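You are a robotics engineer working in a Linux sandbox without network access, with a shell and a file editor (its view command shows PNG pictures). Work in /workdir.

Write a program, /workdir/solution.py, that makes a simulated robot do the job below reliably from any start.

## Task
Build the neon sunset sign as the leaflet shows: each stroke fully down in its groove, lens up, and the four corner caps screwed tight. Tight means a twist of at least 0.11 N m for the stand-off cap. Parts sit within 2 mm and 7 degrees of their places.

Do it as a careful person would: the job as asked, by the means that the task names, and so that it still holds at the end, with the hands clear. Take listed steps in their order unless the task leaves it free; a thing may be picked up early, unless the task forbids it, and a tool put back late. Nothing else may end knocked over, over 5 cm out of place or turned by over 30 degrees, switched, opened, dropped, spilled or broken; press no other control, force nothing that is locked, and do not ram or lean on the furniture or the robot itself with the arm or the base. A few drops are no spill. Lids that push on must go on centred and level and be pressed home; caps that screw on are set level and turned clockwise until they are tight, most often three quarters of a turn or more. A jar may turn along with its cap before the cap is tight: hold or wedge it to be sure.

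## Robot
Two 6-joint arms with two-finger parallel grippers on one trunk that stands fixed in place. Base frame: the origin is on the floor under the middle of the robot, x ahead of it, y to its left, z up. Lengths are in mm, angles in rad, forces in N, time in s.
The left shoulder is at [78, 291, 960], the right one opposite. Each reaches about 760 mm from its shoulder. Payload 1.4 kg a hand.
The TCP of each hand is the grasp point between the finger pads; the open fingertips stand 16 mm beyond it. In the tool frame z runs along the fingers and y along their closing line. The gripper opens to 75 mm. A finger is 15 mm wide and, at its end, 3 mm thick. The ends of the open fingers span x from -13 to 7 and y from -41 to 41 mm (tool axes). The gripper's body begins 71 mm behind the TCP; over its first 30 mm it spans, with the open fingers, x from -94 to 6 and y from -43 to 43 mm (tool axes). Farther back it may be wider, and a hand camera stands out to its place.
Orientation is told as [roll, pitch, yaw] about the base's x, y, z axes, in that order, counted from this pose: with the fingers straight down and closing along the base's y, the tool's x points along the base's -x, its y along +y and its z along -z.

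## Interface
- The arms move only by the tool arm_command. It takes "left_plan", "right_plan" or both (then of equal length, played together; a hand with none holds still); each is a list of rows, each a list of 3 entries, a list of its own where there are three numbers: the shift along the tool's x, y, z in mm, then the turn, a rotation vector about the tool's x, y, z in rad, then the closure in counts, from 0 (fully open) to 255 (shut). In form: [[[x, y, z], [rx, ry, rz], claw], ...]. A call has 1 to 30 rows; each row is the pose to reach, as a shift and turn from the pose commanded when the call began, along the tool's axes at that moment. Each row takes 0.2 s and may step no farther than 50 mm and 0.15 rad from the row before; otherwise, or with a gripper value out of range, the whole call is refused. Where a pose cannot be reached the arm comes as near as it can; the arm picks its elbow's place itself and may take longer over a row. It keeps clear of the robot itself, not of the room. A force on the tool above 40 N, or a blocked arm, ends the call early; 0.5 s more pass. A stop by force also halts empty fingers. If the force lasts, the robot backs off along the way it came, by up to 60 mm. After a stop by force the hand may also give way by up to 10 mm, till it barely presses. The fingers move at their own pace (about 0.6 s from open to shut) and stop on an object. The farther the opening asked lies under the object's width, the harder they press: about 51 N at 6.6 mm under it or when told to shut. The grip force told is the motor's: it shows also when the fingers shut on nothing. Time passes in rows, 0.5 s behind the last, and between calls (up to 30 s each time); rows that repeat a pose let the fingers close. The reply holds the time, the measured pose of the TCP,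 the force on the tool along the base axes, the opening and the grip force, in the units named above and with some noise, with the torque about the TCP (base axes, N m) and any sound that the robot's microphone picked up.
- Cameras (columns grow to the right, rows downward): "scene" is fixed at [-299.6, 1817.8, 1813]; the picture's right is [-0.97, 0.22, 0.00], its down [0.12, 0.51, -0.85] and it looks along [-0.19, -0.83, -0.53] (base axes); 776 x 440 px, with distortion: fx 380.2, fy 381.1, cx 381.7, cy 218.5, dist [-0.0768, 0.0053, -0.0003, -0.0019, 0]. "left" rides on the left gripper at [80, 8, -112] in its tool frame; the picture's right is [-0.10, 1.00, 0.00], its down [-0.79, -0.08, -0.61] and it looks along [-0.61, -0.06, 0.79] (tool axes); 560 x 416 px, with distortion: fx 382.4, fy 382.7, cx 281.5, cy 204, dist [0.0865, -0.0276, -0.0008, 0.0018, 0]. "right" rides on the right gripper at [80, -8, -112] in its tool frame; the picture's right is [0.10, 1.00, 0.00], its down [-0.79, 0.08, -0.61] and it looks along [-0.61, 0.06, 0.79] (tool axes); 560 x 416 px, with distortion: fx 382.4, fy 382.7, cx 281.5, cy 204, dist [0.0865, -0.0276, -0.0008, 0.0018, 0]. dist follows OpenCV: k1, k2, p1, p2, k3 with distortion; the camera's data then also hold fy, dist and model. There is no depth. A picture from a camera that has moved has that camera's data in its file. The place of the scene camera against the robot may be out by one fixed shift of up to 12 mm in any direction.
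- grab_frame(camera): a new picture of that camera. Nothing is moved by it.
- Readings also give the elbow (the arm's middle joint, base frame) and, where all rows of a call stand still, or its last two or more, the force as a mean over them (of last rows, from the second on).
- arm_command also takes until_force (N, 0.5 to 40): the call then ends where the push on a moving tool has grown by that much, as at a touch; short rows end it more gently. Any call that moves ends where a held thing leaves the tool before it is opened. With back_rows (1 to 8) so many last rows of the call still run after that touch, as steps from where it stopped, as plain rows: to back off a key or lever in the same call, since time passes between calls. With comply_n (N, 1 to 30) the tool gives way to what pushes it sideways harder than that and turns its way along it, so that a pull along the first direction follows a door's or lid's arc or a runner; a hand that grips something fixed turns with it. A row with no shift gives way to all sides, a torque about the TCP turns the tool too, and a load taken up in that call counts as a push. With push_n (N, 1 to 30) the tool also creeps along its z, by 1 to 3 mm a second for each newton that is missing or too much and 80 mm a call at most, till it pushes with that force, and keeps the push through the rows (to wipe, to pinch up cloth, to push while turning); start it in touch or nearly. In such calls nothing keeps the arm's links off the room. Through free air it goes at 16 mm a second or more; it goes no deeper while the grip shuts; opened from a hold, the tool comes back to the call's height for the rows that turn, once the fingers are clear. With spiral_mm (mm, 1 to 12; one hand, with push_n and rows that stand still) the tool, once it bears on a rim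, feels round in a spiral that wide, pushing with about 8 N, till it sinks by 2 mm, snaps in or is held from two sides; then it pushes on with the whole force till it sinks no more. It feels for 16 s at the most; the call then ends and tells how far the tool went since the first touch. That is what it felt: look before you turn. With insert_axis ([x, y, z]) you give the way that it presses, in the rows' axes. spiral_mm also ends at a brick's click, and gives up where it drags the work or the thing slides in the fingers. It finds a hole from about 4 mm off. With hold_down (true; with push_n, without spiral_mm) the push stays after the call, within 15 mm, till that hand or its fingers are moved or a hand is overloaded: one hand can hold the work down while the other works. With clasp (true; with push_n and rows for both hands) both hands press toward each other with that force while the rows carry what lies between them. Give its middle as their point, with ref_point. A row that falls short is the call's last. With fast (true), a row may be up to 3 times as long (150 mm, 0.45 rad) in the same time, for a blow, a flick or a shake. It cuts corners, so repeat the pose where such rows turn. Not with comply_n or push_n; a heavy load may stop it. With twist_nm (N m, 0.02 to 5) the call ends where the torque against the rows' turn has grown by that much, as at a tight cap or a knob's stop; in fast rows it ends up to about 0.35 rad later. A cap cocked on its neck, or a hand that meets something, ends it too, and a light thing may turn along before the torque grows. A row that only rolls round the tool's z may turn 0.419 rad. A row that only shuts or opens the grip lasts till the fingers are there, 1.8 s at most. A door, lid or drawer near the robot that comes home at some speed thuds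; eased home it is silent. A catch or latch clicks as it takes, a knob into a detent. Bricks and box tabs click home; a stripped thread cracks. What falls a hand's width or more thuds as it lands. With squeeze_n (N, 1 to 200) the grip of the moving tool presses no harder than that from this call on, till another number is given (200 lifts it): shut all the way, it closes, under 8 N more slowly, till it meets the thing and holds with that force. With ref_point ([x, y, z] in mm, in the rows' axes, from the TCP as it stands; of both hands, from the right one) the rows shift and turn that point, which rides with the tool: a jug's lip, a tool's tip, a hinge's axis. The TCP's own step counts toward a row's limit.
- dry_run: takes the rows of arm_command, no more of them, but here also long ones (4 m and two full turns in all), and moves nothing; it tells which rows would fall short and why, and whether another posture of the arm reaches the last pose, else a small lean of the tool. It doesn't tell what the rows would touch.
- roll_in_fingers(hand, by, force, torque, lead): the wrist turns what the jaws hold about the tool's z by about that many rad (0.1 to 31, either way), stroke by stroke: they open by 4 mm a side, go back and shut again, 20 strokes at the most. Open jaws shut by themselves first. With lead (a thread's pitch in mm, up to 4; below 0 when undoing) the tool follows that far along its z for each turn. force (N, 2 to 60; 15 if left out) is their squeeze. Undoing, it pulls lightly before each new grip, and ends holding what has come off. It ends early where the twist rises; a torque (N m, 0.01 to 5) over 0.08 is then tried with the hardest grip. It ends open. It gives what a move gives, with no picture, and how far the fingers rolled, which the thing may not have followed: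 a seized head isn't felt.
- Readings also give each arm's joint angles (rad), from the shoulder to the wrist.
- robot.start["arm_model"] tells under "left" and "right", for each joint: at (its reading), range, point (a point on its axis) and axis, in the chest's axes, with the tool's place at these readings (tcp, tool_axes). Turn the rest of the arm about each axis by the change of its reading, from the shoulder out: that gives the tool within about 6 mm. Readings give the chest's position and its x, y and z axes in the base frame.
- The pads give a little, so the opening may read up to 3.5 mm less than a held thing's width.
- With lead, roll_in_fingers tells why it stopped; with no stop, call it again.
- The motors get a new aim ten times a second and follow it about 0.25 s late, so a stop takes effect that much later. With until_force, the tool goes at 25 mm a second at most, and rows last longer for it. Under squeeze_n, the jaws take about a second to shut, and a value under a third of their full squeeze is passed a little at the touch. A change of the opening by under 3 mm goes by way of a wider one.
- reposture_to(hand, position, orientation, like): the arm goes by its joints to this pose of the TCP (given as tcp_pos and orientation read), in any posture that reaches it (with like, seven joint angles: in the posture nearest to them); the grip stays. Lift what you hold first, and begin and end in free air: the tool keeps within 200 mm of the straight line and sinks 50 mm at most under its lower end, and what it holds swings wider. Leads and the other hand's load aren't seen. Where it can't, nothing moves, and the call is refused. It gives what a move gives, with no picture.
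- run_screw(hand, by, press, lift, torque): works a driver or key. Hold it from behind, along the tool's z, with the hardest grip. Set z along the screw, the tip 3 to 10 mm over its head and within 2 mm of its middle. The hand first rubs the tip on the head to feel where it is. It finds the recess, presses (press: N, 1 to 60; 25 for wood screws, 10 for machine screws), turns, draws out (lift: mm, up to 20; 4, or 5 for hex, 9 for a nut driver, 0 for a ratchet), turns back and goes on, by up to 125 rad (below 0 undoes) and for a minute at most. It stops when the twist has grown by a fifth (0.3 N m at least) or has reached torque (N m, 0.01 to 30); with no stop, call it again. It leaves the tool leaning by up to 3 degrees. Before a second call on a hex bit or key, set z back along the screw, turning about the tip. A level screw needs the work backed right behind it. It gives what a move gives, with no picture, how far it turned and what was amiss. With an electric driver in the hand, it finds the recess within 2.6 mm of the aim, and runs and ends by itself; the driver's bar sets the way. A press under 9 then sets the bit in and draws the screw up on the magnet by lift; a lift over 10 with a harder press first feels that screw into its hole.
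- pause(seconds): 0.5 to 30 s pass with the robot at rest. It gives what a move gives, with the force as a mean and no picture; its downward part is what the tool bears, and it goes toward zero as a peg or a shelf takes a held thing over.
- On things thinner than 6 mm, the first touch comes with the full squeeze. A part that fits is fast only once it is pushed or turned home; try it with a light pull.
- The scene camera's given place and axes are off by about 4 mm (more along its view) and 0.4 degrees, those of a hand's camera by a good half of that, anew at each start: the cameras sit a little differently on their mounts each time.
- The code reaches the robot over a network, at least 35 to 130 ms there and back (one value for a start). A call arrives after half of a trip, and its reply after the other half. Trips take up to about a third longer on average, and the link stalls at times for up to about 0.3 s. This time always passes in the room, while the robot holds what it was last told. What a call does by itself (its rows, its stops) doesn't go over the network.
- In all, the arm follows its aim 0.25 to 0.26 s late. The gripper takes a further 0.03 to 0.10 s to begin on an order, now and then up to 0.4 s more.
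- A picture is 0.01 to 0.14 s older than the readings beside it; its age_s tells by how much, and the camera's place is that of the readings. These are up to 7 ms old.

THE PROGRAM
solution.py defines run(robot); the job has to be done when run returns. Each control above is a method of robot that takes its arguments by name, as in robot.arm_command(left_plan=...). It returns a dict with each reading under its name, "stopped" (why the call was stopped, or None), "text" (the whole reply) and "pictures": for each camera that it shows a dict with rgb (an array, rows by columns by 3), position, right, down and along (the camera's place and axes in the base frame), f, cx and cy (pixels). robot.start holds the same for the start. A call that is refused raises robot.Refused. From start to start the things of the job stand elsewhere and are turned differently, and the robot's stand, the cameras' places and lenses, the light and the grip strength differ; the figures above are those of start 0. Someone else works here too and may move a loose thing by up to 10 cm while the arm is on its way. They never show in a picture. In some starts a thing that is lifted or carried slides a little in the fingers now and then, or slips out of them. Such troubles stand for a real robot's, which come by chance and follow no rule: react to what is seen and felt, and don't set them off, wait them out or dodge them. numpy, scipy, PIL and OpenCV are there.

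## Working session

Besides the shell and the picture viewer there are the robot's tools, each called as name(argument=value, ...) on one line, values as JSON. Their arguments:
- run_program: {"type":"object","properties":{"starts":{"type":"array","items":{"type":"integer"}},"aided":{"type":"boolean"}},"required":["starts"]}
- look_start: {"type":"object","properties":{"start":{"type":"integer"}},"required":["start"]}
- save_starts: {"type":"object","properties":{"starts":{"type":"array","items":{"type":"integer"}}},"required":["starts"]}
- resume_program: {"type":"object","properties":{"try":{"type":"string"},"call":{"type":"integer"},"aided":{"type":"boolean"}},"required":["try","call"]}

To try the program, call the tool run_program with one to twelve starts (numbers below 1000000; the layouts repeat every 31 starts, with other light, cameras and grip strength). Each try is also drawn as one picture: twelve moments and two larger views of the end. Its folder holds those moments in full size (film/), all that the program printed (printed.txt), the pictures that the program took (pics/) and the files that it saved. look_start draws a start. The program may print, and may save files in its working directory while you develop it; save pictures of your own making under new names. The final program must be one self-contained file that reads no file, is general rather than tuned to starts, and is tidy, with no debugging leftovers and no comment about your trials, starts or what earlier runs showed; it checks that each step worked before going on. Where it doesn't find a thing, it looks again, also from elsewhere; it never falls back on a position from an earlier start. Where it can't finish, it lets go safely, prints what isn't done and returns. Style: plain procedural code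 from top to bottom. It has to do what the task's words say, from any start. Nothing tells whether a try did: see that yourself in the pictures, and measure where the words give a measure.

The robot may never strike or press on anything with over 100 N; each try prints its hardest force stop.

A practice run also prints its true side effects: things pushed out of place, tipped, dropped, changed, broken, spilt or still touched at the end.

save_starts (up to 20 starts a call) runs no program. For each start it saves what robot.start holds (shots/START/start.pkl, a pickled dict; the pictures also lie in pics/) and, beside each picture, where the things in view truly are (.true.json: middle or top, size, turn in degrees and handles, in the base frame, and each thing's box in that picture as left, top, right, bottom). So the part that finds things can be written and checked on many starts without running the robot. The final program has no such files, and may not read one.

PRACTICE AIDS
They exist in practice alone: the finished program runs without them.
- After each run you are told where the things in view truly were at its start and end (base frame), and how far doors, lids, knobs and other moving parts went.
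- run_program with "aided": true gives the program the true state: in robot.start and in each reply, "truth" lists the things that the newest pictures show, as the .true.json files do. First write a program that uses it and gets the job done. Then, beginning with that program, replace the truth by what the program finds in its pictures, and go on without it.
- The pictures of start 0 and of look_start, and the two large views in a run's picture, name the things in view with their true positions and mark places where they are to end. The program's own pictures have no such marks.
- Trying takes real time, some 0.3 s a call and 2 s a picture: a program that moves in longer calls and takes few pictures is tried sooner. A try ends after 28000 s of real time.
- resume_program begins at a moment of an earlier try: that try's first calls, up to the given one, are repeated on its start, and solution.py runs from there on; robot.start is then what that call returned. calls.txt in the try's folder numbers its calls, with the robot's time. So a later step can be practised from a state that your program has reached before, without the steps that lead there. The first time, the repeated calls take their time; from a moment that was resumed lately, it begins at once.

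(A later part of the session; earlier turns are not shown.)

```bash
cd /workdir/dev; wc -l src/*.py; cat mk.sh; cat src/p1_geom.py src/p4_motion.py
```

```text
    32 src/dbg.py
   363 src/p1_geom.py
   270 src/p2_board.py
   233 src/p3_parts.py
   143 src/p4_motion.py
   458 src/p5_plan.py
   125 src/p6_survey.py
   151 src/p7_a_look.py
   296 src/p7_b_handle.py
   186 src/p7_c_board.py
   156 src/p7_d_stroke.py
   151 src/p7_e_cap.py
    62 src/p8_main.py
  2626 total
#!/bin/bash
# usage: mk.sh main.py  -> builds solution.py and dev/lib.py
cd /workdir/dev
cat src/p[1-7]_*.py src/dbg.py > lib.py
cat lib.py ${1:-src/p8_main.py} > ../solution.py
"""Builds the neon sunset sign: sixteen strokes into their grooves, then four screw caps.

The arms' readings are some degrees off, so the grooved board serves as a calibration
target.  Every grasp and every insertion is aimed with the hand's own camera and is
checked in a picture afterwards.  Lengths are in mm; poses are 4 x 4 matrices.
"""
import math

import cv2
import numpy as np
from scipy.optimize import least_squares
from scipy.spatial.transform import Rotation

# ---------------------------------------------------------------- poses

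FINGERS_DOWN = np.diag([-1.0, 1.0, -1.0])


def pose(place=(0, 0, 0), turn=(0, 0, 0)):
    """The pose with this place and this rotation vector."""
    T = np.eye(4)
    T[:3, :3] = cv2.Rodrigues(np.array(turn, float))[0]
    T[:3, 3] = place
    return T


def flat_pose(x, y, z, yaw):
    return pose((x, y, z), (0, 0, yaw))


def inverse(T):
    out = np.eye(4)
    out[:3, :3] = T[:3, :3].T
    out[:3, 3] = -T[:3, 3] @ T[:3, :3]
    return out


def apply(T, points):
    return np.asarray(points, float) @ T[:3, :3].T + T[:3, 3]


def turn_of(T):
    return Rotation.from_matrix(T[:3, :3]).as_rotvec()


def yaw_of(T):
    return math.atan2(T[1, 0], T[0, 0])


def lean_of(T):
    """The angle in degrees between a pose's z axis and the upright."""
    return math.degrees(math.acos(np.clip(T[2, 2], -1, 1)))


def wrap(angle):
    return (angle + math.pi) % (2 * math.pi) - math.pi


def norm(vectors):
    return np.linalg.norm(vectors, axis=-1)


def unit(vectors):
    return vectors / (norm(vectors)[..., None] + 1e-9)


def shifted(T, shift):
    return pose(shift) @ T


def raised(T, height):
    return shifted(T, (0, 0, height))


def turned(T, turn, about):
    """The pose T turned by a rotation vector (base axes) about a point."""
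    return pose(about, turn) @ pose(-np.asarray(about, float)) @ T


def blend(A, B, share):
    step = inverse(A) @ B
    return A @ pose(step[:3, 3] * share, turn_of(step) * share)


def tool_pose(tip, yaw, tilt, side=0.0):
    """The TCP's pose with the fingertips at tip, leaning by tilt toward the heading yaw."""
    T = pose(tip, (0, 0, yaw)) @ pose(turn=(0, -tilt, 0)) @ pose(turn=(side, 0, 0))
    T[:3, :3] = T[:3, :3] @ FINGERS_DOWN
    return T @ pose(-TIP)


# ---------------------------------------------------------------- the kit

TABLE_Z = 740.0
BOARD_Z = 770.0
BOARD_HALF = np.array([170.0, 120.0])
GROOVE_DEPTH = 4.4
GROOVE_HALF_WIDTH = 4.5
STUDS = np.array([[-153.0, -103.0], [153.0, -103.0], [-153.0, 103.0], [153.0, 103.0]])
STUD_RADIUS, STUD_HEIGHT = 3.0, 9.7
CAP_RADIUS, CAP_TOP_RADIUS, CAP_HEIGHT = 11.4, 9.5, 14.0
STROKE_HEIGHT = 15.0
PROFILE = np.array([[3.2, 0], [4, 1.3], [4, 11], [3.46, 13], [2, 14.46], [0, 15],
                    [-2, 14.46], [-3.46, 13], [-4, 11], [-4, 1.3], [-3.2, 0]])
SUNK_PROFILE = np.vstack([[[3.9, 3.7], [4, 3.9]], PROFILE[2:-2], [[-4, 3.9], [-3.9, 3.7]]])


def rounded(corners, radius):
    """A polyline with its corners rounded."""
    corners = np.array(corners, float)
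    line = [corners[0]]
    for a, b, c in zip(corners, corners[1:], corners[2:]):
        u, v = unit(a - b), unit(c - b)
        half = math.acos(u @ v) / 2
        middle = b + unit(u + v) * radius / math.sin(half)
        first = b + u * radius / math.tan(half) - middle
        sweep = (2 * half - math.pi) * np.sign(u[0] * v[1] - u[1] * v[0])
        angles = math.atan2(first[1], first[0]) + np.linspace(0, sweep, 9)
        line += list(middle + radius * np.c_[np.cos(angles), np.sin(angles)])
    return np.array(line + [corners[-1]])


def wave(half_length, swing):
    x = np.linspace(-1, 1, 41)
    return np.c_[half_length * x, swing * np.sin(math.pi * x)]


def arc(radius):
    angles = np.linspace(math.pi + 0.012, -0.012, 41)
    return radius * np.c_[np.cos(angles), np.sin(angles)]


# Each groove's middle line; its stroke is half a millimetre shorter at either end.
LINES = {
    'sun': arc(35.9),
    'ray': np.array([[-17.5, 0], [17.5, 0]]),
    'hull': rounded([[-13.3, 22.5], [0, 0], [64.05, 0], [81.2, 21.85]], 9.9),
    'mainsail': rounded([[0, 74.45], [0, 0], [53.95, 0], [21.75, 58.35]], 7.3),
    'jib': rounded([[40.25, 60.4], [0, 0], [38.45, 0]], 7.1),
    'long wave': wave(40.35, 4.85),
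    'short wave': wave(28.35, 3.4),
    'gull': rounded([[-21.45, 16.2], [0, 0], [21.45, 16.2]], 9.3),
}
LINE_MIDDLES = {kind: (line.min(0) + line.max(0)) / 2 for kind, line in LINES.items()}
REVERSIBLE = ('ray', 'long wave', 'short wave')

# The grooves in the leaflet's order: kind, x, y and degrees in the board's frame.
GROOVES = [
    ('sun', -65.9, -20.0, 0.1),
    ('ray', -134.45, 2.3, 162), ('ray', -108.25, 38.35, 126), ('ray', -65.9, 52.05, 90),
    ('ray', -23.6, 38.3, 54), ('ray', 2.55, 2.3, 18),
    ('hull', 59.25, -35.0, 0.4), ('mainsail', 96.05, 8.0, 0), ('jib', 36.05, 8.0, 0),
    ('long wave', -99.8, -63.95, -0.35), ('long wave', 0.15, -63.95, -0.35),
    ('long wave', 100.1, -63.95, -0.35),
    ('short wave', -49.95, -97.95, -0.45), ('short wave', 49.95, -97.95, -0.45),
    ('gull', -110.65, 79.2, 8.1), ('gull', 6.5, 77.2, -10.0),
]


def line_length(kind):
    return norm(np.diff(LINES[kind], axis=0)).sum()


def along_line(kind, distances):
    """Points and tangents at these distances along a stroke, about the stroke's middle."""
    line = LINES[kind] - LINE_MIDDLES[kind]
    run = np.r_[0, np.cumsum(norm(np.diff(line, axis=0)))]

    def at(d):
        return np.c_[np.interp(d, run, line[:, 0]), np.interp(d, run, line[:, 1])]

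    return at(distances), unit(at(distances + 1.0) - at(distances - 1.0))


def seat_of(groove):
    """The pose, in the board's frame, of a stroke that is fully down in this groove."""
    kind, x, y, degrees = GROOVES[groove]
    return flat_pose(x, y, -GROOVE_DEPTH, math.radians(degrees)) @ pose((*LINE_MIDDLES[kind], 0))


def stroke_mesh(kind, profile=PROFILE, spacing=2.5):
    """Rings of surface points along a stroke; the stroke's foot is at z = 0."""
    length = line_length(kind)
    points, tangents = along_line(kind, np.linspace(0.5, length - 0.5, int(length / spacing)))
    across = tangents[:, ::-1] * [-1, 1]
    flat = points[:, None] + across[:, None] * profile[None, :, :1]
    return np.dstack([flat, np.broadcast_to(profile[:, 1], flat.shape[:2])])


def board_edges():
    """Points, outward normals and groove numbers (-1: the rim) of the board's edges."""
    points, normals, owners = [], [], []
    for groove, (kind, *_) in enumerate(GROOVES):
        length, seat = line_length(kind), seat_of(groove)
        middle, tangents = along_line(kind, np.linspace(2, length - 2, int(length / 3)))
        across = tangents[:, ::-1] * [-1, 1]
        ends, outward = along_line(kind, np.array([0, length]))
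        outward = outward * [[-1], [1]]
        beside = 1.3 * outward[:, ::-1] * [-1, 1]
        local = np.vstack([middle + GROOVE_HALF_WIDTH * across, middle - GROOVE_HALF_WIDTH * across,
                           ends + beside, ends - beside])
        points.append(local @ seat[:2, :2].T + seat[:2, 3])
        normals.append(np.vstack([across, -across, outward, outward]) @ seat[:2, :2].T)
        owners += [groove] * len(local)
    run = np.linspace(-0.97, 0.97, 40)[:, None]
    for normal in np.array([[1.0, 0], [-1, 0], [0, 1], [0, -1]]):
        points.append((normal + run * normal[::-1]) * BOARD_HALF)
        normals.append(np.tile(normal, (len(run), 1)))
        owners += [-1] * len(run)
    return np.vstack(points), np.vstack(normals), np.array(owners)


def round_mesh(radius, height):
    angles = np.linspace(0, 2 * math.pi, 16, endpoint=False)
    return np.array([np.c_[radius * np.cos(angles), radius * np.sin(angles), np.full(16, z)] for z in (0, height)])


KINDS = [*LINES, 'cap']
MESHES = {**{kind: stroke_mesh(kind) for kind in LINES}, 'cap': round_mesh(CAP_RADIUS, CAP_HEIGHT - 1)}
# A ray that has toppled lies with its lens toward y.
FALL = pose((0, -STROKE_HEIGHT / 2, 4), (-math.pi / 2, 0, 0))
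MESHES['fallen ray'] = apply(FALL, MESHES['ray'])
MESHES['stud'] = round_mesh(STUD_RADIUS, STUD_HEIGHT - 0.5)
EDGE_POINTS, EDGE_NORMALS, EDGE_OWNERS = board_edges()

# ---------------------------------------------------------------- the arms

HANDS = ('left', 'right')
SIDE = {'left': 1, 'right': -1}
OTHER = {'left': 'right', 'right': 'left'}
SHOULDER = {hand: np.array([60.0, 300.0 * SIDE[hand], 960.0]) for hand in HANDS}
UPPER_ARM, FOREARM, FOREARM_BEND = 264.0, math.hypot(245, 60), math.atan2(60, 245)
SHOULDER_REACH, WRIST_DROP = 20.0, 74.0
WRIST_IN_TOOL = np.array([-44.0, 0.0, -166.3])
JOINT_LOW = np.array([-2.58, -1.535, 0.035, -1.535, 0.035, -2.059])
JOINT_HIGH = np.array([3.01, 2.059, 3.054, 1.535, 3.106, 2.059])
STRAIGHTEST_ELBOW = 0.41
JOINT_STIFFNESS = np.array([80.0, 80.0, 80.0, 10.0, 10.0, 10.0])
TIP = np.array([0.0, 0.0, 16.0])
FULL_OPENING = 75.0
# The plate that carries the arms, and the corners of the hand by which the robot keeps clear of it.
PLATE_FRONT, PLATE_HALF_WIDTH, PLATE_TOP = 173.0, 450.0, 842.0
HAND_CORNERS = np.array([(x, y, z, 1.0) for x in (-92, 2) for y in (-34, 34) for z in (-71, -86, -101)]
                        + [(x, y, z, 1.0) for x in (75, 100) for y in (-24, 24) for z in (-100, -134)])


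def camera_mount(hand):
    T = pose((79.6, 7.8 * SIDE[hand], -112.2))
    ahead = unit(np.array([-0.6092, -0.0597 * SIDE[hand], 0.7907]))
    right = np.array([-0.0975 * SIDE[hand], 0.9952, 0.0])
    right = unit(right - ahead * (ahead @ right))
    T[:3, :3] = np.c_[right, np.cross(ahead, right), ahead]
    return T


MOUNT = {hand: camera_mount(hand) for hand in HANDS}


def forward(hand, joints):
    """The TCP's pose(s) at these joint angles."""
    q, s = np.asarray(joints, float), SIDE[hand]
    heading, elbow = -s * q[..., 0], q[..., 1] + q[..., 2] - FOREARM_BEND
    pitch = q[..., 1] + q[..., 2] + q[..., 3] - math.pi
    out = (SHOULDER_REACH + UPPER_ARM * np.sin(q[..., 1]) + FOREARM * np.sin(elbow)
           - WRIST_DROP * np.sin(pitch))
    up = UPPER_ARM * np.cos(q[..., 1]) + FOREARM * np.cos(elbow) - WRIST_DROP * np.cos(pitch)
    wrist = np.stack([pitch, s * (q[..., 4] - math.pi / 2), s * q[..., 5]], -1)
    axes = (Rotation.from_rotvec(heading[..., None] * [0, 0, 1])
            * Rotation.from_euler('YXZ', wrist)).as_matrix() @ FINGERS_DOWN
    T = np.zeros(q.shape[:-1] + (4, 4))
    T[..., :3, :3], T[..., 3, 3] = axes, 1
    T[..., :3, 3] = (SHOULDER[hand] + np.stack([out * np.cos(heading), out * np.sin(heading), up], -1)
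                     - axes @ WRIST_IN_TOOL)
    return T


def backward(hand, T):
    """The joint angles for the TCP's pose(s); out of reach, the elbow comes out straight."""
    s, axes = SIDE[hand], T[..., :3, :3] @ FINGERS_DOWN
    wrist = T[..., :3, 3] + T[..., :3, :3] @ WRIST_IN_TOOL - SHOULDER[hand]
    heading = np.arctan2(wrist[..., 1], wrist[..., 0])
    cos, sin = np.cos(heading)[..., None], np.sin(heading)[..., None]
    ahead = cos * axes[..., 0, :] + sin * axes[..., 1, :]
    beside = cos * axes[..., 1, :] - sin * axes[..., 0, :]
    pitch = np.arctan2(ahead[..., 2], axes[..., 2, 2])
    out = np.hypot(wrist[..., 0], wrist[..., 1]) - SHOULDER_REACH + WRIST_DROP * np.sin(pitch)
    up = wrist[..., 2] + WRIST_DROP * np.cos(pitch)
    span = np.hypot(out, up)
    at_shoulder = (UPPER_ARM ** 2 + span ** 2 - FOREARM ** 2) / (2 * UPPER_ARM * span)
    at_elbow = (UPPER_ARM ** 2 + FOREARM ** 2 - span ** 2) / (2 * UPPER_ARM * FOREARM)
    shoulder = math.pi / 2 - np.arctan2(up, out) - np.arccos(np.clip(at_shoulder, -1, 1))
    elbow = math.pi + FOREARM_BEND - np.arccos(np.clip(at_elbow, -1, 1))
    return np.stack([-s * heading, shoulder, elbow, pitch - shoulder - elbow + math.pi,
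                     math.pi / 2 - s * np.arcsin(np.clip(beside[..., 2], -1, 1)),
                     s * np.arctan2(beside[..., 0], beside[..., 1])], -1)


# ---------------------------------------------------------------- what is known

# An arm's errors: six joint offsets, its base's shift, its camera's shift and turn, the sag of
# three joints and its base's lean.
ERROR_SPREAD = np.r_[np.radians([2, 2, 2, 4, 4, 6]), [2, 2, 2], [2.5, 2.5, 2.5],
                     np.radians([0.3, 0.3, 0.3]), np.radians([0.15, 0.3, 0.2, 0.4])]
USUAL_SAG = np.radians([0.22, 0.35, 0.25])
USUAL_LEAN = math.radians(-0.75)
WRIST_PLAY = math.radians(0.1)

ARM = {}
WORLD = {}


def joint_errors(errors, joints):
    """How far the joints truly stand from their readings."""
    q = np.asarray(joints, float)
    upper, fore = np.sin(q[..., 1]), np.sin(q[..., 1] + q[..., 2] - FOREARM_BEND)
    wrist = np.sin(q[..., 1] + q[..., 2] + q[..., 3]) + 0.12 * np.cos(q[..., 5])
    sideways = np.cos(q[..., 4]) - 0.25 * np.sin(q[..., 5])
    off = np.zeros(q.shape) + errors[:6]
    off[..., 1:4] += (errors[15:18] + USUAL_SAG) * np.stack(
        [1.3 * upper + fore + 0.3 * wrist - 1.7, 1.7 * fore + 0.6 * wrist - 1.6, 1.6 * wrist], -1)
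    off[..., 3] += WRIST_PLAY * np.tanh(wrist / 0.07)
    off[..., 4] += WRIST_PLAY * np.tanh(sideways / 0.08)
    return off


def base_error(hand, errors):
    return turned(pose(errors[6:9]), (0, errors[18] + USUAL_LEAN, 0), SHOULDER[hand])


def true_pose(hand, joints, errors=None):
    """Where the TCP truly is at these joint readings."""
    errors = ARM[hand]['errors'] if errors is None else errors
    return base_error(hand, errors) @ forward(hand, joints + joint_errors(errors, joints))


def true_joints(hand, T):
    return backward(hand, inverse(base_error(hand, ARM[hand]['errors'])) @ T)


def readings_of(hand, joints):
    errors = ARM[hand]['errors']
    return joints - joint_errors(errors, joints - joint_errors(errors, joints - errors[:6]))


def readings_for(hand, T):
    """The joint readings at which the TCP truly has the pose(s) T."""
    return readings_of(hand, true_joints(hand, T))


def true_mount(hand, errors=None):
    errors = ARM[hand]['errors'] if errors is None else errors
    return shifted(MOUNT[hand], errors[9:12]) @ pose(turn=errors[12:15])


def ease(hand, T):
    """The room, in rad, that the joints have at the pose(s) T; below 0 it is out of reach."""
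    joints = true_joints(hand, T)
    read = readings_of(hand, joints)
    room = np.minimum(read - JOINT_LOW, JOINT_HIGH - read).min(-1)
    elbow = np.minimum(read[..., 2], joints[..., 2])
    x, y, z, _ = np.moveaxis(forward(hand, read) @ HAND_CORNERS.T, -2, 0)
    gap = np.max([x - PLATE_FRONT, np.abs(y) - PLATE_HALF_WIDTH, z - PLATE_TOP - 12], 0).min(-1)
    return np.min([room - 0.05, (elbow - 0.42) / 2, (2.75 - elbow) / 2, (gap - 2) / 120], 0)

# ---------------------------------------------------------------- moving

SHUT = 255


def claw_for(width):
    return int(np.clip(round(SHUT * (1 - width / FULL_OPENING)), 0, SHUT))


def take_readings(reply):
    for hand in HANDS:
        T = pose(reply[hand + '_tcp_pos'])
        T[:3, :3] = Rotation.from_euler('xyz', reply[hand + '_orientation']).as_matrix() @ FINGERS_DOWN
        ARM[hand].update(read=T, joints=backward(hand, T), width=reply[hand + '_width'])
    WORLD['time'] = reply['t']  #DBG
    WORLD['reply'] = {k: v for k, v in reply.items() if k not in ('pictures', 'truth')}  #DBG


def tool(hand):
    """Where the TCP is."""
    return true_pose(hand, ARM[hand]['joints'])


def aim(hand):
    """Where the TCP was last told to be."""
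    return true_pose(hand, backward(hand, ARM[hand]['aim']))


def within_a_row(A, B):
    step = inverse(A) @ B
    return max(norm(step[:3, 3]) / 48, norm(turn_of(step)) / 0.14)


def drive(hand, path, claw=None, **options):
    """Plays a list of true poses; True where it ran to its end."""
    arm = ARM[hand]
    arm['claw'] = arm['claw'] if claw is None else claw
    aims, rows = [arm['aim']] + list(forward(hand, readings_for(hand, np.array(path)))), []
    for A, B in zip(aims, aims[1:]):
        count = max(1, math.ceil(within_a_row(A, B) / (3 if options.get('fast') else 1)))
        rows += [blend(A, B, (i + 1) / count) for i in range(count)]
    while rows:
        steps = [inverse(arm['aim']) @ T for T in rows[:30]]
        count = next((i for i, step in enumerate(steps) if norm(turn_of(step)) > 2.7), len(steps))
        plan = [[step[:3, 3].tolist(), turn_of(step).tolist(), arm['claw']] for step in steps[:count]]
        arm['aim'], rows = rows[count - 1], rows[count:]
        reply = WORLD['robot'].arm_command(**{hand + '_plan': plan}, **options)
        take_readings(reply)
        trace('drive', reply, plan)  #DBG
        if reply['stopped'] or 'out of reach' in reply['text']:
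            log('STOPPED', reply['stopped'])  #DBG
            arm.update(aim=arm['read'], adrift=True)
            return False
    return True


def anchor(hand):
    """After a stop the arm's own aim isn't known; in free air this sets it anew."""
    arm, robot = ARM[hand], WORLD['robot']
    if arm['adrift']:
        angles = Rotation.from_matrix(arm['aim'][:3, :3] @ FINGERS_DOWN).as_euler('xyz')
        try:
            reply = robot.reposture_to(hand=hand, position=arm['aim'][:3, 3].tolist(), orientation=angles.tolist(),
                                       like=np.insert(arm['joints'], 2, 0).tolist())
        except robot.Refused:
            log('REFUSED anchor')  #DBG
            return
        take_readings(reply)
        trace('anchor', reply, None)  #DBG
        arm['adrift'] = False


def set_grip(hand, width, **options):
    return drive(hand, [aim(hand)], claw_for(width), **options)


def unload(hand):
    """Takes all but a little of the push off the tool; slowly, or the arm would spring up."""
    start, now = aim(hand), tool(hand)
    end = pushing(hand, now, apply(now, TIP), (0, 0, -0.6), 0)
    drive(hand, [blend(start, end, share) for share in (0.22, 0.44, 0.62, 0.77, 0.88, 0.96, 1)])


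def rise(hand, height):
    return drive(hand, [within_reach(hand, raised(tool(hand), share * height + 3)) for share in (0, 0.15, 0.4, 0.7, 1)])


def lag_of(hand):
    """How far the joints' aims lie beyond the joints."""
    return backward(hand, ARM[hand]['aim']) - ARM[hand]['joints']


def pushing(hand, T, point, force, lag):
    """The aim at which the soft arm, with its tool held at the pose T, pushes with a force at a point."""
    joints = readings_for(hand, T)
    local = inverse(true_pose(hand, joints)) @ [*point, 1]
    levers = (true_pose(hand, joints + 0.001 * np.eye(6)) @ local)[:, :3] - point
    joints = joints + lag + levers @ force / JOINT_STIFFNESS
    joints[2] = max(joints[2], STRAIGHTEST_ELBOW)
    return true_pose(hand, np.clip(joints, JOINT_LOW + 0.01, JOINT_HIGH - 0.01))


def miss_of(hand, goal):
    """How far the fingertips are from their place at the goal, and the turn that is left."""
    now = tool(hand)
    return apply(goal, TIP) - apply(now, TIP), turn_of(goal @ inverse(now))


def settle(hand, goal, level, height, turn=0.02, tries=6):
    """Creeps up to a pose until it is within these distances of it, sideways and in height."""
    for attempt in range(tries + 1):
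        shift, twist = miss_of(hand, goal)
        log('  settle', shift, np.degrees(twist))  #DBG
        beside = norm(shift[:2]) > level or norm(twist) > turn
        if attempt == tries or not beside and abs(shift[2]) < height:
            return not beside and abs(shift[2]) < height
        # Small corrections to the side would upset the height, through the joints' friction.
        end = goal if beside or norm(shift) > 8 else raised(tool(hand), shift[2])
        start, end = aim(hand), pushing(hand, end, end[:3, 3], np.zeros(3), lag_of(hand))
        shares = (0.35, 0.62, 0.82, 0.94, 1) if norm(shift) > 8 else (0.5, 0.85, 1)
        if not drive(hand, [blend(start, end, share) for share in shares]):
            return False


def look(hand):
    """A new view from this hand's camera."""
    reply = WORLD['robot'].grab_frame(camera=hand)
    view = make_view(hand, reply['pictures'][hand], ARM[hand]['joints'], ARM[hand]['width'])
    WORLD['truth'] = reply.get('truth')  #DBG
    keep_view(view, reply['pictures'][hand])  #DBG
    return view


def swing(hand, start, end):
    """Poses along the joints' own way from start to end, nowhere lower than the straight line."""
    first, last = readings_for(hand, start), readings_for(hand, end)
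    fine = true_pose(hand, first + np.linspace(0, 1, 11)[:, None] * (last - first))
    count = math.ceil(10.5 * max(within_a_row(A, B) for A, B in zip(fine, fine[1:])) + 1e-6)
    shares = np.linspace(0, 1, count + 1)[1:]
    path = true_pose(hand, first + shares[:, None] * (last - first))
    path[:, 2, 3] = np.maximum(path[:, 2, 3], start[2, 3] + shares * (end[2, 3] - start[2, 3]))
    return list(path)
```

```bash
cd /workdir/dev; cat src/p5_plan.py
```

```text
# ---------------------------------------------------------------- the map of the table

MAP_ORIGIN, MAP_CELL, MAP_SHAPE = np.array([100.0, -800.0]), 2.0, (800, 450)
MAP_POINTS = np.dstack([*np.meshgrid(MAP_ORIGIN[0] + MAP_CELL * np.arange(MAP_SHAPE[1]),
                                     MAP_ORIGIN[1] + MAP_CELL * np.arange(MAP_SHAPE[0])),
                        np.full(MAP_SHAPE, TABLE_Z)])
LEAFLET_HEIGHT, LEAFLET_SLOPE, LEAFLET_DEPTH, CLUTTER_HEIGHT = 265.0, 2.0, 200.0, 45.0
# On the map the arms' plate is higher than it is, since a camera right over it would see nothing.
PLATE = np.float32(np.where((MAP_POINTS[..., 0] < PLATE_FRONT - 40) & (np.abs(MAP_POINTS[..., 1]) < PLATE_HALF_WIDTH),
                            PLATE_TOP + 48, TABLE_Z))


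def cells_of(points):
    return (points[..., :2] - MAP_ORIGIN) / MAP_CELL


def disc(radius):
    size = 2 * round(radius / MAP_CELL) + 1
    return cv2.getStructuringElement(cv2.MORPH_ELLIPSE, (size, size))


def board_footprint(board, margin=0.0):
    mask = np.zeros(MAP_SHAPE, np.uint8)
    corners = (BOARD_HALF + margin) * np.sign(STUDS)
    fill_hull(mask, cells_of(apply(board, np.c_[corners, np.zeros(4)])))
    return mask


def map_table(views):
    """Finds the table's top and what stands on it for good: the leaflet and other clutter."""
    seen, wood, white = np.zeros((3,) + MAP_SHAPE, np.float32)
    for view in views:
        eye, pixels = view['camera'][:3, 3], project(view, MAP_POINTS)
        shown = at_pixels(view['free'], pixels) & (norm(MAP_POINTS[..., :2] - eye[:2]) < 2.2 * (eye[2] - TABLE_Z))
        shown &= (MAP_POINTS - eye) @ view['camera'][:3, 2] > 0
        seen += shown
        wood += shown & at_pixels(colour_mask(view, 'wood'), pixels)
        white += shown & at_pixels(colour_mask(view, 'white'), pixels)
    bare = cv2.morphologyEx(np.uint8(wood > 0), cv2.MORPH_OPEN, disc(12))
    table = np.zeros(MAP_SHAPE, np.uint8)
    fill_hull(table, np.argwhere(bare)[:, ::-1])
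    hidden = np.uint8((seen > 0) & (wood == 0) & (MAP_POINTS[..., 0] > PLATE_FRONT + 50))
    hidden &= 1 - board_footprint(WORLD['board'], 10)
    hidden = cv2.morphologyEx(cv2.morphologyEx(hidden, cv2.MORPH_CLOSE, disc(3)) & table, cv2.MORPH_OPEN, disc(18))
    heights = np.float32(CLUTTER_HEIGHT * hidden)
    count, labels = cv2.connectedComponents(hidden)
    for label in range(1, count):
        patch = labels == label
        if white[patch].sum() > 0.3 * seen[patch].sum() and patch.any(1).sum() * MAP_CELL > 150:
            behind = MAP_CELL * (np.arange(MAP_SHAPE[1]) - patch.argmax(1)[:, None])
            page = patch.any(1)[:, None] & (behind >= 0) & (behind < LEAFLET_DEPTH)
            heights[page] = np.minimum(20 + LEAFLET_SLOPE * behind[page], LEAFLET_HEIGHT)
    WORLD['fixtures'] = np.maximum(PLATE, TABLE_Z + cv2.dilate(heights, disc(4)))
    WORLD['table'] = table
    WORLD['unseen'] = np.uint8(seen == 0) & table


def draw_thing(heights, kind, T):
    points = apply(T, MESHES[kind])
    corners, top = np.int32(np.rint(cells_of(points) * 16)), float(points[..., 2].max())
    for near, far in zip(corners, corners[1:]):
        cv2.fillConvexPoly(heights, cv2.convexHull(np.vstack([near, far])), top, shift=4)


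def draw_board(heights):
    board = WORLD['board']
    np.maximum(heights, BOARD_Z * board_footprint(board, 1), out=heights)
    for groove in WORLD['filled']:
        draw_thing(heights, GROOVES[groove][0], board @ seat_of(groove))
    for stud, place in enumerate(STUDS):
        radius, top = (CAP_RADIUS, CAP_HEIGHT + 4) if stud in WORLD['capped'] else (STUD_RADIUS, STUD_HEIGHT)
        cell = np.rint(cells_of(apply(board, [*place, 0]))).astype(int)
        cv2.circle(heights, cell.tolist(), round(radius / MAP_CELL), BOARD_Z + top, -1)


def things_but(*left_out):
    return [thing for thing in WORLD['things'] if not any(thing is other for other in left_out)]


def height_maps(things=None, with_board=True):
    """The heights of what stands on the table: as they are, and widened for coarse checks."""
    heights = WORLD['fixtures'].copy()
    if with_board:
        draw_board(heights)
    for thing in WORLD['things'] if things is None else things:
        draw_thing(heights, thing['kind'], thing['pose'])
    return heights, cv2.dilate(heights, disc(8))


def box_points(low, high, spacing):
    """Points on the surface of a box."""
    runs = [np.linspace(a, b, max(2, math.ceil((b - a) / spacing) + 1)) for a, b in zip(low, high)]
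    grid = np.stack(np.meshgrid(*runs, indexing='ij'), -1).reshape(-1, 3)
    return grid[(np.isclose(grid, low) | np.isclose(grid, high)).any(1)]


def hand_points(hand, width):
    """Points on the hand at this opening: close together on the fingers' ends, sparse elsewhere."""
    def sections(levels, spacing):
        points = []
        for z in levels:
            front, back, thick = (np.interp(-z, -FINGER[:, 0], FINGER[:, k]) for k in (1, 2, 3))
            points += [(x, side * (width / 2 + y), z) for x in np.linspace(back, front, int((front - back) / spacing) + 2)
                       for y in (0, thick + 1) for side in (1, -1)]
        return np.array(points)

    y = 8 * SIDE[hand]
    return sections((16, 12, 7, 1, -6), 5), np.vstack([
        sections((-25, -45, -65), 25), box_points((-94, -50, -105), (8, 50, -71), 25),
        box_points((-80, -36, -200), (-8, 36, -130), 36), box_points((75, y - 13, -134), (100, y + 13, -108), 13),
        [(30, y, -110), (55, y, -112)]])


def clearance(maps, poses, points):
    """How high the hand stays, at the least, over all that is under it at these poses."""
    gaps = []
    for heights, cloud, margin in zip(maps, points, (0, 4)):
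        places = cloud @ np.swapaxes(poses[..., :3, :3], -1, -2) + poses[..., None, :3, 3]
        cells = np.rint(cells_of(places)).astype(int)
        under = heights[np.clip(cells[..., 1], 0, MAP_SHAPE[0] - 1), np.clip(cells[..., 0], 0, MAP_SHAPE[1] - 1)]
        gaps.append((places[..., 2] - under).min(-1) - margin)
    return np.minimum(*gaps)


# ---------------------------------------------------------------- getting about

CARRY_Z = 816.0


def within_reach(hand, T):
    """The pose T, drawn toward the shoulder and leant as far as is needed to reach it."""
    inward = unit((SHOULDER[hand] - T[:3, 3]) * [1, 1, 0])
    for _ in range(20):
        if min(true_joints(hand, T)[2], readings_for(hand, T)[2]) > 0.43:
            break
        T = shifted(T, 6 * inward)
    joints = readings_for(hand, T)
    allowed = np.clip(joints, JOINT_LOW + 0.03, JOINT_HIGH - 0.03)
    return T if np.array_equal(joints, allowed) else true_pose(hand, allowed)


def aloft(hand, T, level=CARRY_Z):
    """The pose T with the fingertips raised to at least this level."""
    return within_reach(hand, raised(T, max(0.0, level - apply(T, TIP)[2])))


def drawn_in(hand, T, distance):
    outward = (T[:3, 3] - SHOULDER[hand]) * [1, 1, 0]
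    return shifted(T, -unit(outward) * np.clip(norm(outward) - 330, 0, distance))


def travel(hand, goal, claw=None):
    """Goes up, over and down to the goal, round the leaflet if that is in the way."""
    maps, (fine, coarse), held = height_maps(), hand_points(hand, 40), ARM[hand]['held']
    if held:
        fine = np.vstack([fine, apply(held['grip'], MESHES[held['kind']][::2, ::5].reshape(-1, 3))])
    wide = cv2.dilate(maps[1], disc(18))
    start, end = aloft(hand, aim(hand)), aloft(hand, goal)
    if ARM[hand]['adrift']:
        drive(hand, [start])
        anchor(hand)
    ways = []
    for back, lift in ((0, 0), (0, 30), (60, 0), (130, 10), (220, 30)):
        stops = [start] + [within_reach(hand, raised(drawn_in(hand, T, back), lift)) for T in (start, end)
                           if back or lift] + [end]
        path = np.array([start] + [T for A, B in zip(stops, stops[1:]) for T in swing(hand, A, B)])
        path = np.array([within_reach(hand, T) for T in path])
        poses = np.concatenate([path, (path[1:] + path[:-1]) / 2])
        risk = (np.clip(12 - clearance((wide, wide), poses, (fine, coarse)), 0, 30).sum()
                + 20 * np.clip(8 - clearance(maps, poses, (fine, coarse)), 0, 30).sum())
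        ways.append((risk + 15 * len(ways), len(ways), list(path)))
        if min(ways)[0] < 15 * len(ways):
            break
    return drive(hand, min(ways)[2] + [blend(end, goal, 0.7), goal], claw)


def mirrored_pose(hand, x, y, z, heading, tilt):
    """A pose of the left hand, with its angles in degrees, or its mirror image for the right hand."""
    return tool_pose((x, y * SIDE[hand], z), math.radians(heading) * SIDE[hand], math.radians(tilt))


def park(hand):
    rest = mirrored_pose(hand, 232, 380, 930, 25, 5)
    return norm((tool(hand) - rest)[:3, 3]) < 30 or travel(hand, rest)


def view_pose(hand, point, distance, roll=0, tilt=0, side=0, maps=None):
    """A pose from which the camera sees this point well, or None; angles are in degrees."""
    heading = math.atan2(point[1] - SHOULDER[hand][1], point[0] - SHOULDER[hand][0])
    for lean in np.radians(tilt + np.array([0, 10, -10, 20, -20, 30])):
        T = pose(turn=(0, 0, heading)) @ pose(turn=(0, -lean, 0)) @ pose(turn=(math.radians(side), 0, 0))
        T[:3, :3] = T[:3, :3] @ pose(turn=(0, 0, math.radians(roll)))[:3, :3] @ FINGERS_DOWN
        sight = T[:3, :3] @ [-math.sin(0.45), 0, math.cos(0.45)]
        T = shifted(T, np.array(point) - sight * distance - T[:3, :3] @ MOUNT[hand][:3, 3])
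        if ease(hand, T) > 0.03 and clearance(maps or height_maps(), T, hand_points(hand, 40)) > 15:
            return T
    return None


# ---------------------------------------------------------------- grasps

TILTS = np.radians([-32, -24, -16, -8, 0, 8, 15, 22, 29, 35, 41, 46, 50])
GRIP_HEIGHT = 5.2
PICK_ROOM, RELEASE_ROOM = 11.0, 6.0
# Closing jaws turn a stroke that lies askew between them: degrees, added opening and cost.
SKEWS = [(0, 0, 0), (22, 10, 2.0), (-22, 10, 2.0), (42, 22, 4.0), (-42, 22, 4.0)]


def hold_at(place, yaw, tilt):
    """The TCP's pose for holding a thing whose foot is at this place."""
    return tool_pose(np.add(place, (0, 0, GRIP_HEIGHT + 5.5 * abs(math.sin(tilt)))), yaw, tilt)


def grasp_table(kind):
    """All grasps of an upright thing: the TCP's poses in its frame, their places, widths and costs."""
    if kind == 'cap':
        holds = [((0, 0), yaw, 2 * CAP_RADIUS, 0) for yaw in np.radians(np.arange(0, 180, 15))]
    else:
        length = line_length(kind)
        distances = length / 2 + 6 * np.arange(-int((length / 2 - 7) / 6), int((length / 2 - 7) / 6) + 1)
        places, tangents = along_line(kind, distances)
        bends = norm(along_line(kind, distances + 6)[1] - along_line(kind, distances - 6)[1])
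        off_middle = norm(places - MESHES[kind][:, 5, :2].mean(0))
        holds = [(place, math.atan2(tangent[1], tangent[0]), 8.0, off / 25 + bend)
                 for place, tangent, bend, off in zip(places, tangents, bends, off_middle - off_middle.min()) if bend < 0.38]
        if kind == 'ray':
            holds.append(((0, 0), math.pi / 2, length - 1, 1.0))
    grasps = [(hold_at((*place, 0), yaw + flip, tilt), (*place, 0), width, cost + ((tilt - 0.1) / 0.55) ** 2)
              for place, yaw, width, cost in holds for flip in (0, math.pi) for tilt in TILTS]
    return dict(zip(('pose', 'place', 'width', 'cost'), map(np.array, zip(*grasps))))


def fallen_table():
    """The grasps of a fallen ray, with the costs of turning it upright from each; its lens lies toward y."""
    length = line_length('ray') - 1
    turning = {(1, -32): 0.0, (1, -28): 1.5, (-1, 46): 2.0, (-1, 50): 2.5}
    grasps = [(hold_at((0, 1, -2.8), side * math.pi / 2, math.radians(tilt)), length, tilt, turning.get((side, tilt), np.inf))
              for side in (1, -1) for tilt in (-28, *np.rint(np.degrees(TILTS)))]
    grasps += [(hold_at((0, 0, -3.6), yaw, tilt), STROKE_HEIGHT, math.degrees(tilt), np.inf) for yaw in (0, math.pi) for tilt in TILTS]
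    poses, widths, tilts, righting = map(np.array, zip(*grasps))
    return {'pose': poses, 'place': np.zeros((len(poses), 3)), 'width': widths, 'righting': righting,
            'cost': (tilts / 45) ** 2 + 2 * (widths < length)}


GRASPS = {**{kind: grasp_table(kind) for kind in KINDS}, 'fallen ray': fallen_table()}


def reach_costs(hand, poses):
    """How awkward these poses are for an arm; inf where it can't reach them."""
    slack = ease(hand, poses)
    return np.where(slack > 0, 0.12 / (np.maximum(slack, 0) + 0.05), np.inf)


def pose_costs(hand, poses, openings, maps):
    """The costs of having the hand at these poses with these openings; inf where it can't be."""
    costs = reach_costs(hand, poses)
    for opening in np.unique(openings):
        chosen = np.isfinite(costs) & (openings == opening)
        if chosen.any():
            fits = clearance(maps, poses[chosen], hand_points(hand, opening)) > 1
            roomy = clearance(maps, poses[chosen], hand_points(hand, opening + 6)) > 1
            costs[chosen] += np.where(fits, 0.6 * ~roomy, np.inf)
    return costs


def new_thing(kind, T, askew=False):
    """A loose thing; one that may not stand level is askew, and troubles mark grasps that failed."""
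    return {'kind': kind, 'pose': T, 'askew': askew, 'moves': 0,
            'troubles': {hand: np.zeros(len(GRASPS[kind]['cost'])) for hand in HANDS}}


def blame(thing, hand, grasp):
    """Makes a grasp, and those like it, less likely to be chosen again."""
    axes = GRASPS[thing['kind']]['pose'][:, :3, :3]
    thing['troubles'][hand] += 1.5 * np.exp(-((axes - axes[grasp]) ** 2).sum((1, 2)) / 0.3)
    thing['troubles'][hand][grasp] += 1.5


def skewed(kind, grasp, degrees):
    return turned(GRASPS[kind]['pose'][grasp], (0, 0, math.radians(degrees)), GRASPS[kind]['place'][grasp])


def pick_costs(hand, thing, maps):
    """For each grasp the cost of picking a thing up with it, and the number of the skew it takes."""
    table, costs = GRASPS[thing['kind']], []
    for degrees, wider, extra in SKEWS:
        holds = np.array([skewed(thing['kind'], grasp, degrees) for grasp in range(len(table['pose']))])
        costs.append(extra + table['cost'] + thing['troubles'][hand] + np.where((table['width'] > 8) & (degrees != 0), np.inf, 0)
                     + pose_costs(hand, thing['pose'] @ holds, table['width'] + PICK_ROOM + wider, maps))
        if np.isfinite(costs[0]).any():
            break
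    return np.min(costs, 0), np.argmin(costs, 0)


# ---------------------------------------------------------------- ways into the grooves

# A stroke goes in with one corner of an end first: its pitch and roll for that, and their cost.
LEAD_TILTS = [(math.radians(9), math.radians(14), 0.0), (math.radians(6), math.radians(7), 1.5)]
FOOT_HALF_WIDTH = PROFILE[0, 0]


def leads_of(kind):
    """The ends that can go in first, as frames with x out of the stroke, each with the side that dips."""
    line, leads = MESHES[kind][:, 5, :2], []
    for end, before in ((0, 1), (-1, -2)):
        frame = flat_pose(*line[end], 0, math.atan2(*(line[end] - line[before])[::-1]))
        rest = apply(inverse(frame), MESHES[kind][:, 5] * [1, 1, 0])
        leads += [{'frame': frame, 'side': side} for side in (1, -1)
                  if (-rest @ [0.16, 0.25 * side, 0] >= 0.11 * norm(rest) - 0.01).all()]
    return leads


LEADS = {kind: leads_of(kind) for kind in LINES}


def led_in(way, place, share=1.0, yaw=0.0):
    """A stroke's pose on its way into a groove, with its lead at a place counted from the groove's mouth."""
    turn = share * np.array([-way['side'] * way['roll'], way['pitch'], 0])
    lift = GROOVE_DEPTH + FOOT_HALF_WIDTH * abs(turn[0])
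    return (WORLD['board'] @ way['seat'] @ way['frame'] @ pose(np.add(place, (0, 0, lift)), (0, 0, yaw))
            @ pose(turn=turn) @ inverse(way['frame']))


def ways_into(groove):
    kind, seat = GROOVES[groove][0], seat_of(groove)
    seats = [seat, seat @ pose(turn=(0, 0, math.pi))] if kind in REVERSIBLE else [seat]
    return [dict(lead, seat=seat, pitch=pitch, roll=roll, cost=cost)
            for seat in seats for lead in LEADS[kind] for pitch, roll, cost in LEAD_TILTS]


def pressing_costs(hand, poses, openings, maps):
    """As pose_costs; an arm that is nearly straight has no feeling, and a camera that is low has no view."""
    lowness = np.arccos(-(poses @ MOUNT[hand])[..., 2, 2])
    return (pose_costs(hand, poses, openings, maps) + 12 * np.maximum(1.0 - readings_for(hand, poses)[..., 2], 0)
            + 12 * np.maximum(lowness - 1.2, 0))


def way_costs(hand, groove, grasps, maps):
    """The costs of each way into a groove (rows) with each of these grasps (columns)."""
    table, costs = GRASPS[GROOVES[groove][0]], []
    holds, widths = table['pose'][grasps], table['width'][grasps]
    for way in ways_into(groove):
        level = pressing_costs(hand, led_in(way, (0, 0, -2), 0) @ holds, widths + RELEASE_ROOM, maps)
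        tilted = pressing_costs(hand, led_in(way, (-3, 0, 0)) @ holds, widths + 4, maps)
        lever = norm((holds @ [*TIP, 1])[:, :2] - way['frame'][:2, 3])
        costs.append(way['cost'] + np.maximum(level, tilted) + lever / 40)
    return np.array(costs)


def groove_costs(hand, groove, maps):
    """For each grasp, the cost of setting a stroke into its groove with it."""
    return way_costs(hand, groove, slice(None), maps).min(0)


# ---------------------------------------------------------------- ways onto the studs

def stud_place(stud):
    return apply(WORLD['board'], [*STUDS[stud], 0])


def turning_way(hand, stud, maps):
    """The tool's tilt, middle heading and sweep with which a hand turns a stud's cap best; or None."""
    place = stud_place(stud)
    yaws = math.atan2(*(place - SHOULDER[hand])[1::-1]) + np.radians(np.arange(-120, 121, 4))
    ways = []
    for tilt in TILTS[TILTS >= 0]:
        poses = np.array([hold_at(place + [0, 0, 3], yaw, tilt) for yaw in yaws])
        fine = (ease(hand, poses) > 0.04) & (clearance(maps, poses, hand_points(hand, 2 * CAP_RADIUS + 8)) > 1)
        edges = np.nonzero(np.diff(np.r_[0, fine, 0]))[0]
        for first, last in zip(yaws[edges[::2]], yaws[edges[1::2] - 1]):
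            ways.append({'tilt': tilt, 'middle': (first + last) / 2, 'sweep': min(last - first, 2.6)})
    best = max(ways, key=lambda way: way['sweep'] - 0.4 * way['tilt'], default=None)
    return best if best and best['sweep'] > 0.3 else None


def heading_of(T):
    """The heading that a tool with a level closing line leans along."""
    return np.arctan2(-T[..., 0, 1], T[..., 1, 1])


def stud_costs(hand, stud, maps):
    """For each grasp, the cost of setting a cap onto a stud with it."""
    table, way = GRASPS['cap'], turning_way(hand, stud, maps)
    if way is None:
        return np.full(len(table['cost']), np.inf)
    caps = np.array([flat_pose(*stud_place(stud) + [0, 0, 5], way['middle'] - own) for own in heading_of(table['pose'])])
    return pose_costs(hand, caps @ table['pose'], table['width'] + RELEASE_ROOM, maps) + 3 / way['sweep']


# ---------------------------------------------------------------- plans

def free_places(kind, maps, avoid=None):
    """Poses at which a thing can be set down on the open table, and how cramped each one is."""
    free = WORLD['table'] & (1 - WORLD['unseen']) & np.uint8(maps[0] <= TABLE_Z)
    room = MAP_CELL * cv2.distanceTransform(free if avoid is None else free & (1 - avoid), cv2.DIST_L2, 5)
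    spots = MAP_POINTS[::12, ::12][(room[::12, ::12] > 12) & (MAP_POINTS[::12, ::12, 0] > PLATE_FRONT + 80)]
    spots = spots[np.argsort(np.max([norm(spots - SHOULDER[hand]) for hand in HANDS], 0))][:260]
    yaws = [0] if kind == 'cap' else np.radians(np.arange(0, 360, 20))
    poses = np.array([flat_pose(*spot, yaw) for spot in spots for yaw in yaws]).reshape(-1, 4, 4)
    outline = MESHES[kind][0] if kind == 'cap' else MESHES[kind][:, [1, 5, 9]].reshape(-1, 3)
    cells = np.rint(cells_of(outline @ np.swapaxes(poses[:, :3, :3], 1, 2) + poses[:, None, :3, 3])).astype(int)
    least = room[np.clip(cells[..., 1], 0, MAP_SHAPE[0] - 1), np.clip(cells[..., 0], 0, MAP_SHAPE[1] - 1)].min(1)
    return poses[least > 20], 25 / np.minimum(least[least > 20], 45)


def best_legs(kind, places, costs, maps=None):
    """For each place the cheapest of both hands' few best grasps there: costs, hands and grasps."""
    table, legs = GRASPS[kind], []
    for hand in HANDS:
        for grasp in np.argsort(costs[hand])[:12]:
            if np.isfinite(costs[hand][grasp]):
                poses = places @ table['pose'][grasp]
                there = (reach_costs(hand, poses) if maps is None else
                         pose_costs(hand, poses, np.full(len(poses), table['width'][grasp] + PICK_ROOM), maps))
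                legs.append((costs[hand][grasp] + there, hand, grasp))
    if not legs:
        return np.full(len(places), np.inf), None, None
    totals, hands, grasps = map(np.array, zip(*legs))
    return totals.min(0), hands[totals.argmin(0)], grasps[totals.argmin(0)]


def staging_plan(thing, first, second, avoid=None):
    """The best place on the table between a first and a second grasp, by their costs for each hand."""
    kind, maps = thing['kind'], height_maps(things_but(thing))
    places, cramped = free_places(kind, maps, avoid)
    if not len(places):
        return None
    rough = cramped + sum(best_legs(kind, places, costs)[0] for costs in (first, second))
    chosen = np.argsort(rough)[:300]
    there, hands, grasps = best_legs(kind, places[chosen], first, maps)
    onward = best_legs(kind, places[chosen], second, maps)[0]
    best = np.argmin(cramped[chosen] + there + onward)
    if not np.isfinite(there[best] + onward[best]):
        return None
    return {'cost': there[best] + onward[best], 'onward': onward[best], 'hand': str(hands[best]),
            'grasp': grasps[best], 'place': places[chosen[best]]}


def plan_for(things, finish):
    """The next move for one of these things: to its goal, or to a place from where it can get there."""
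    kind, maps, plans, picks = things[0]['kind'], height_maps(), [], []
    for thing in things:
        picks.append({hand: pick_costs(hand, thing, maps) for hand in HANDS})
        for hand, (costs, skews) in picks[-1].items():
            total = costs + finish[hand] + (np.inf if thing['askew'] else 0)
            plans.append({'cost': total.min(), 'thing': thing, 'hand': hand, 'grasp': total.argmin(),
                          'skew': skews[total.argmin()]})
    best = min(plans, key=lambda plan: plan['cost'])
    onward = {hand: finish[hand] + GRASPS[kind]['cost'] for hand in HANDS}
    if best['cost'] < min(costs.min() for costs in onward.values()) + 3.5 + 3 * best['thing']['moves']:
        return best
    staged = []
    for thing, pick in zip(things, picks):
        plan = staging_plan(thing, {hand: pick[hand][0] for hand in HANDS}, onward)
        if plan and plan['onward'] < best['cost'] - 2:
            staged.append(dict(plan, thing=thing, skew=pick[plan['hand']][1][plan['grasp']]))
    return min(staged, key=lambda plan: plan['cost'], default=best if np.isfinite(best['cost']) else None)
```

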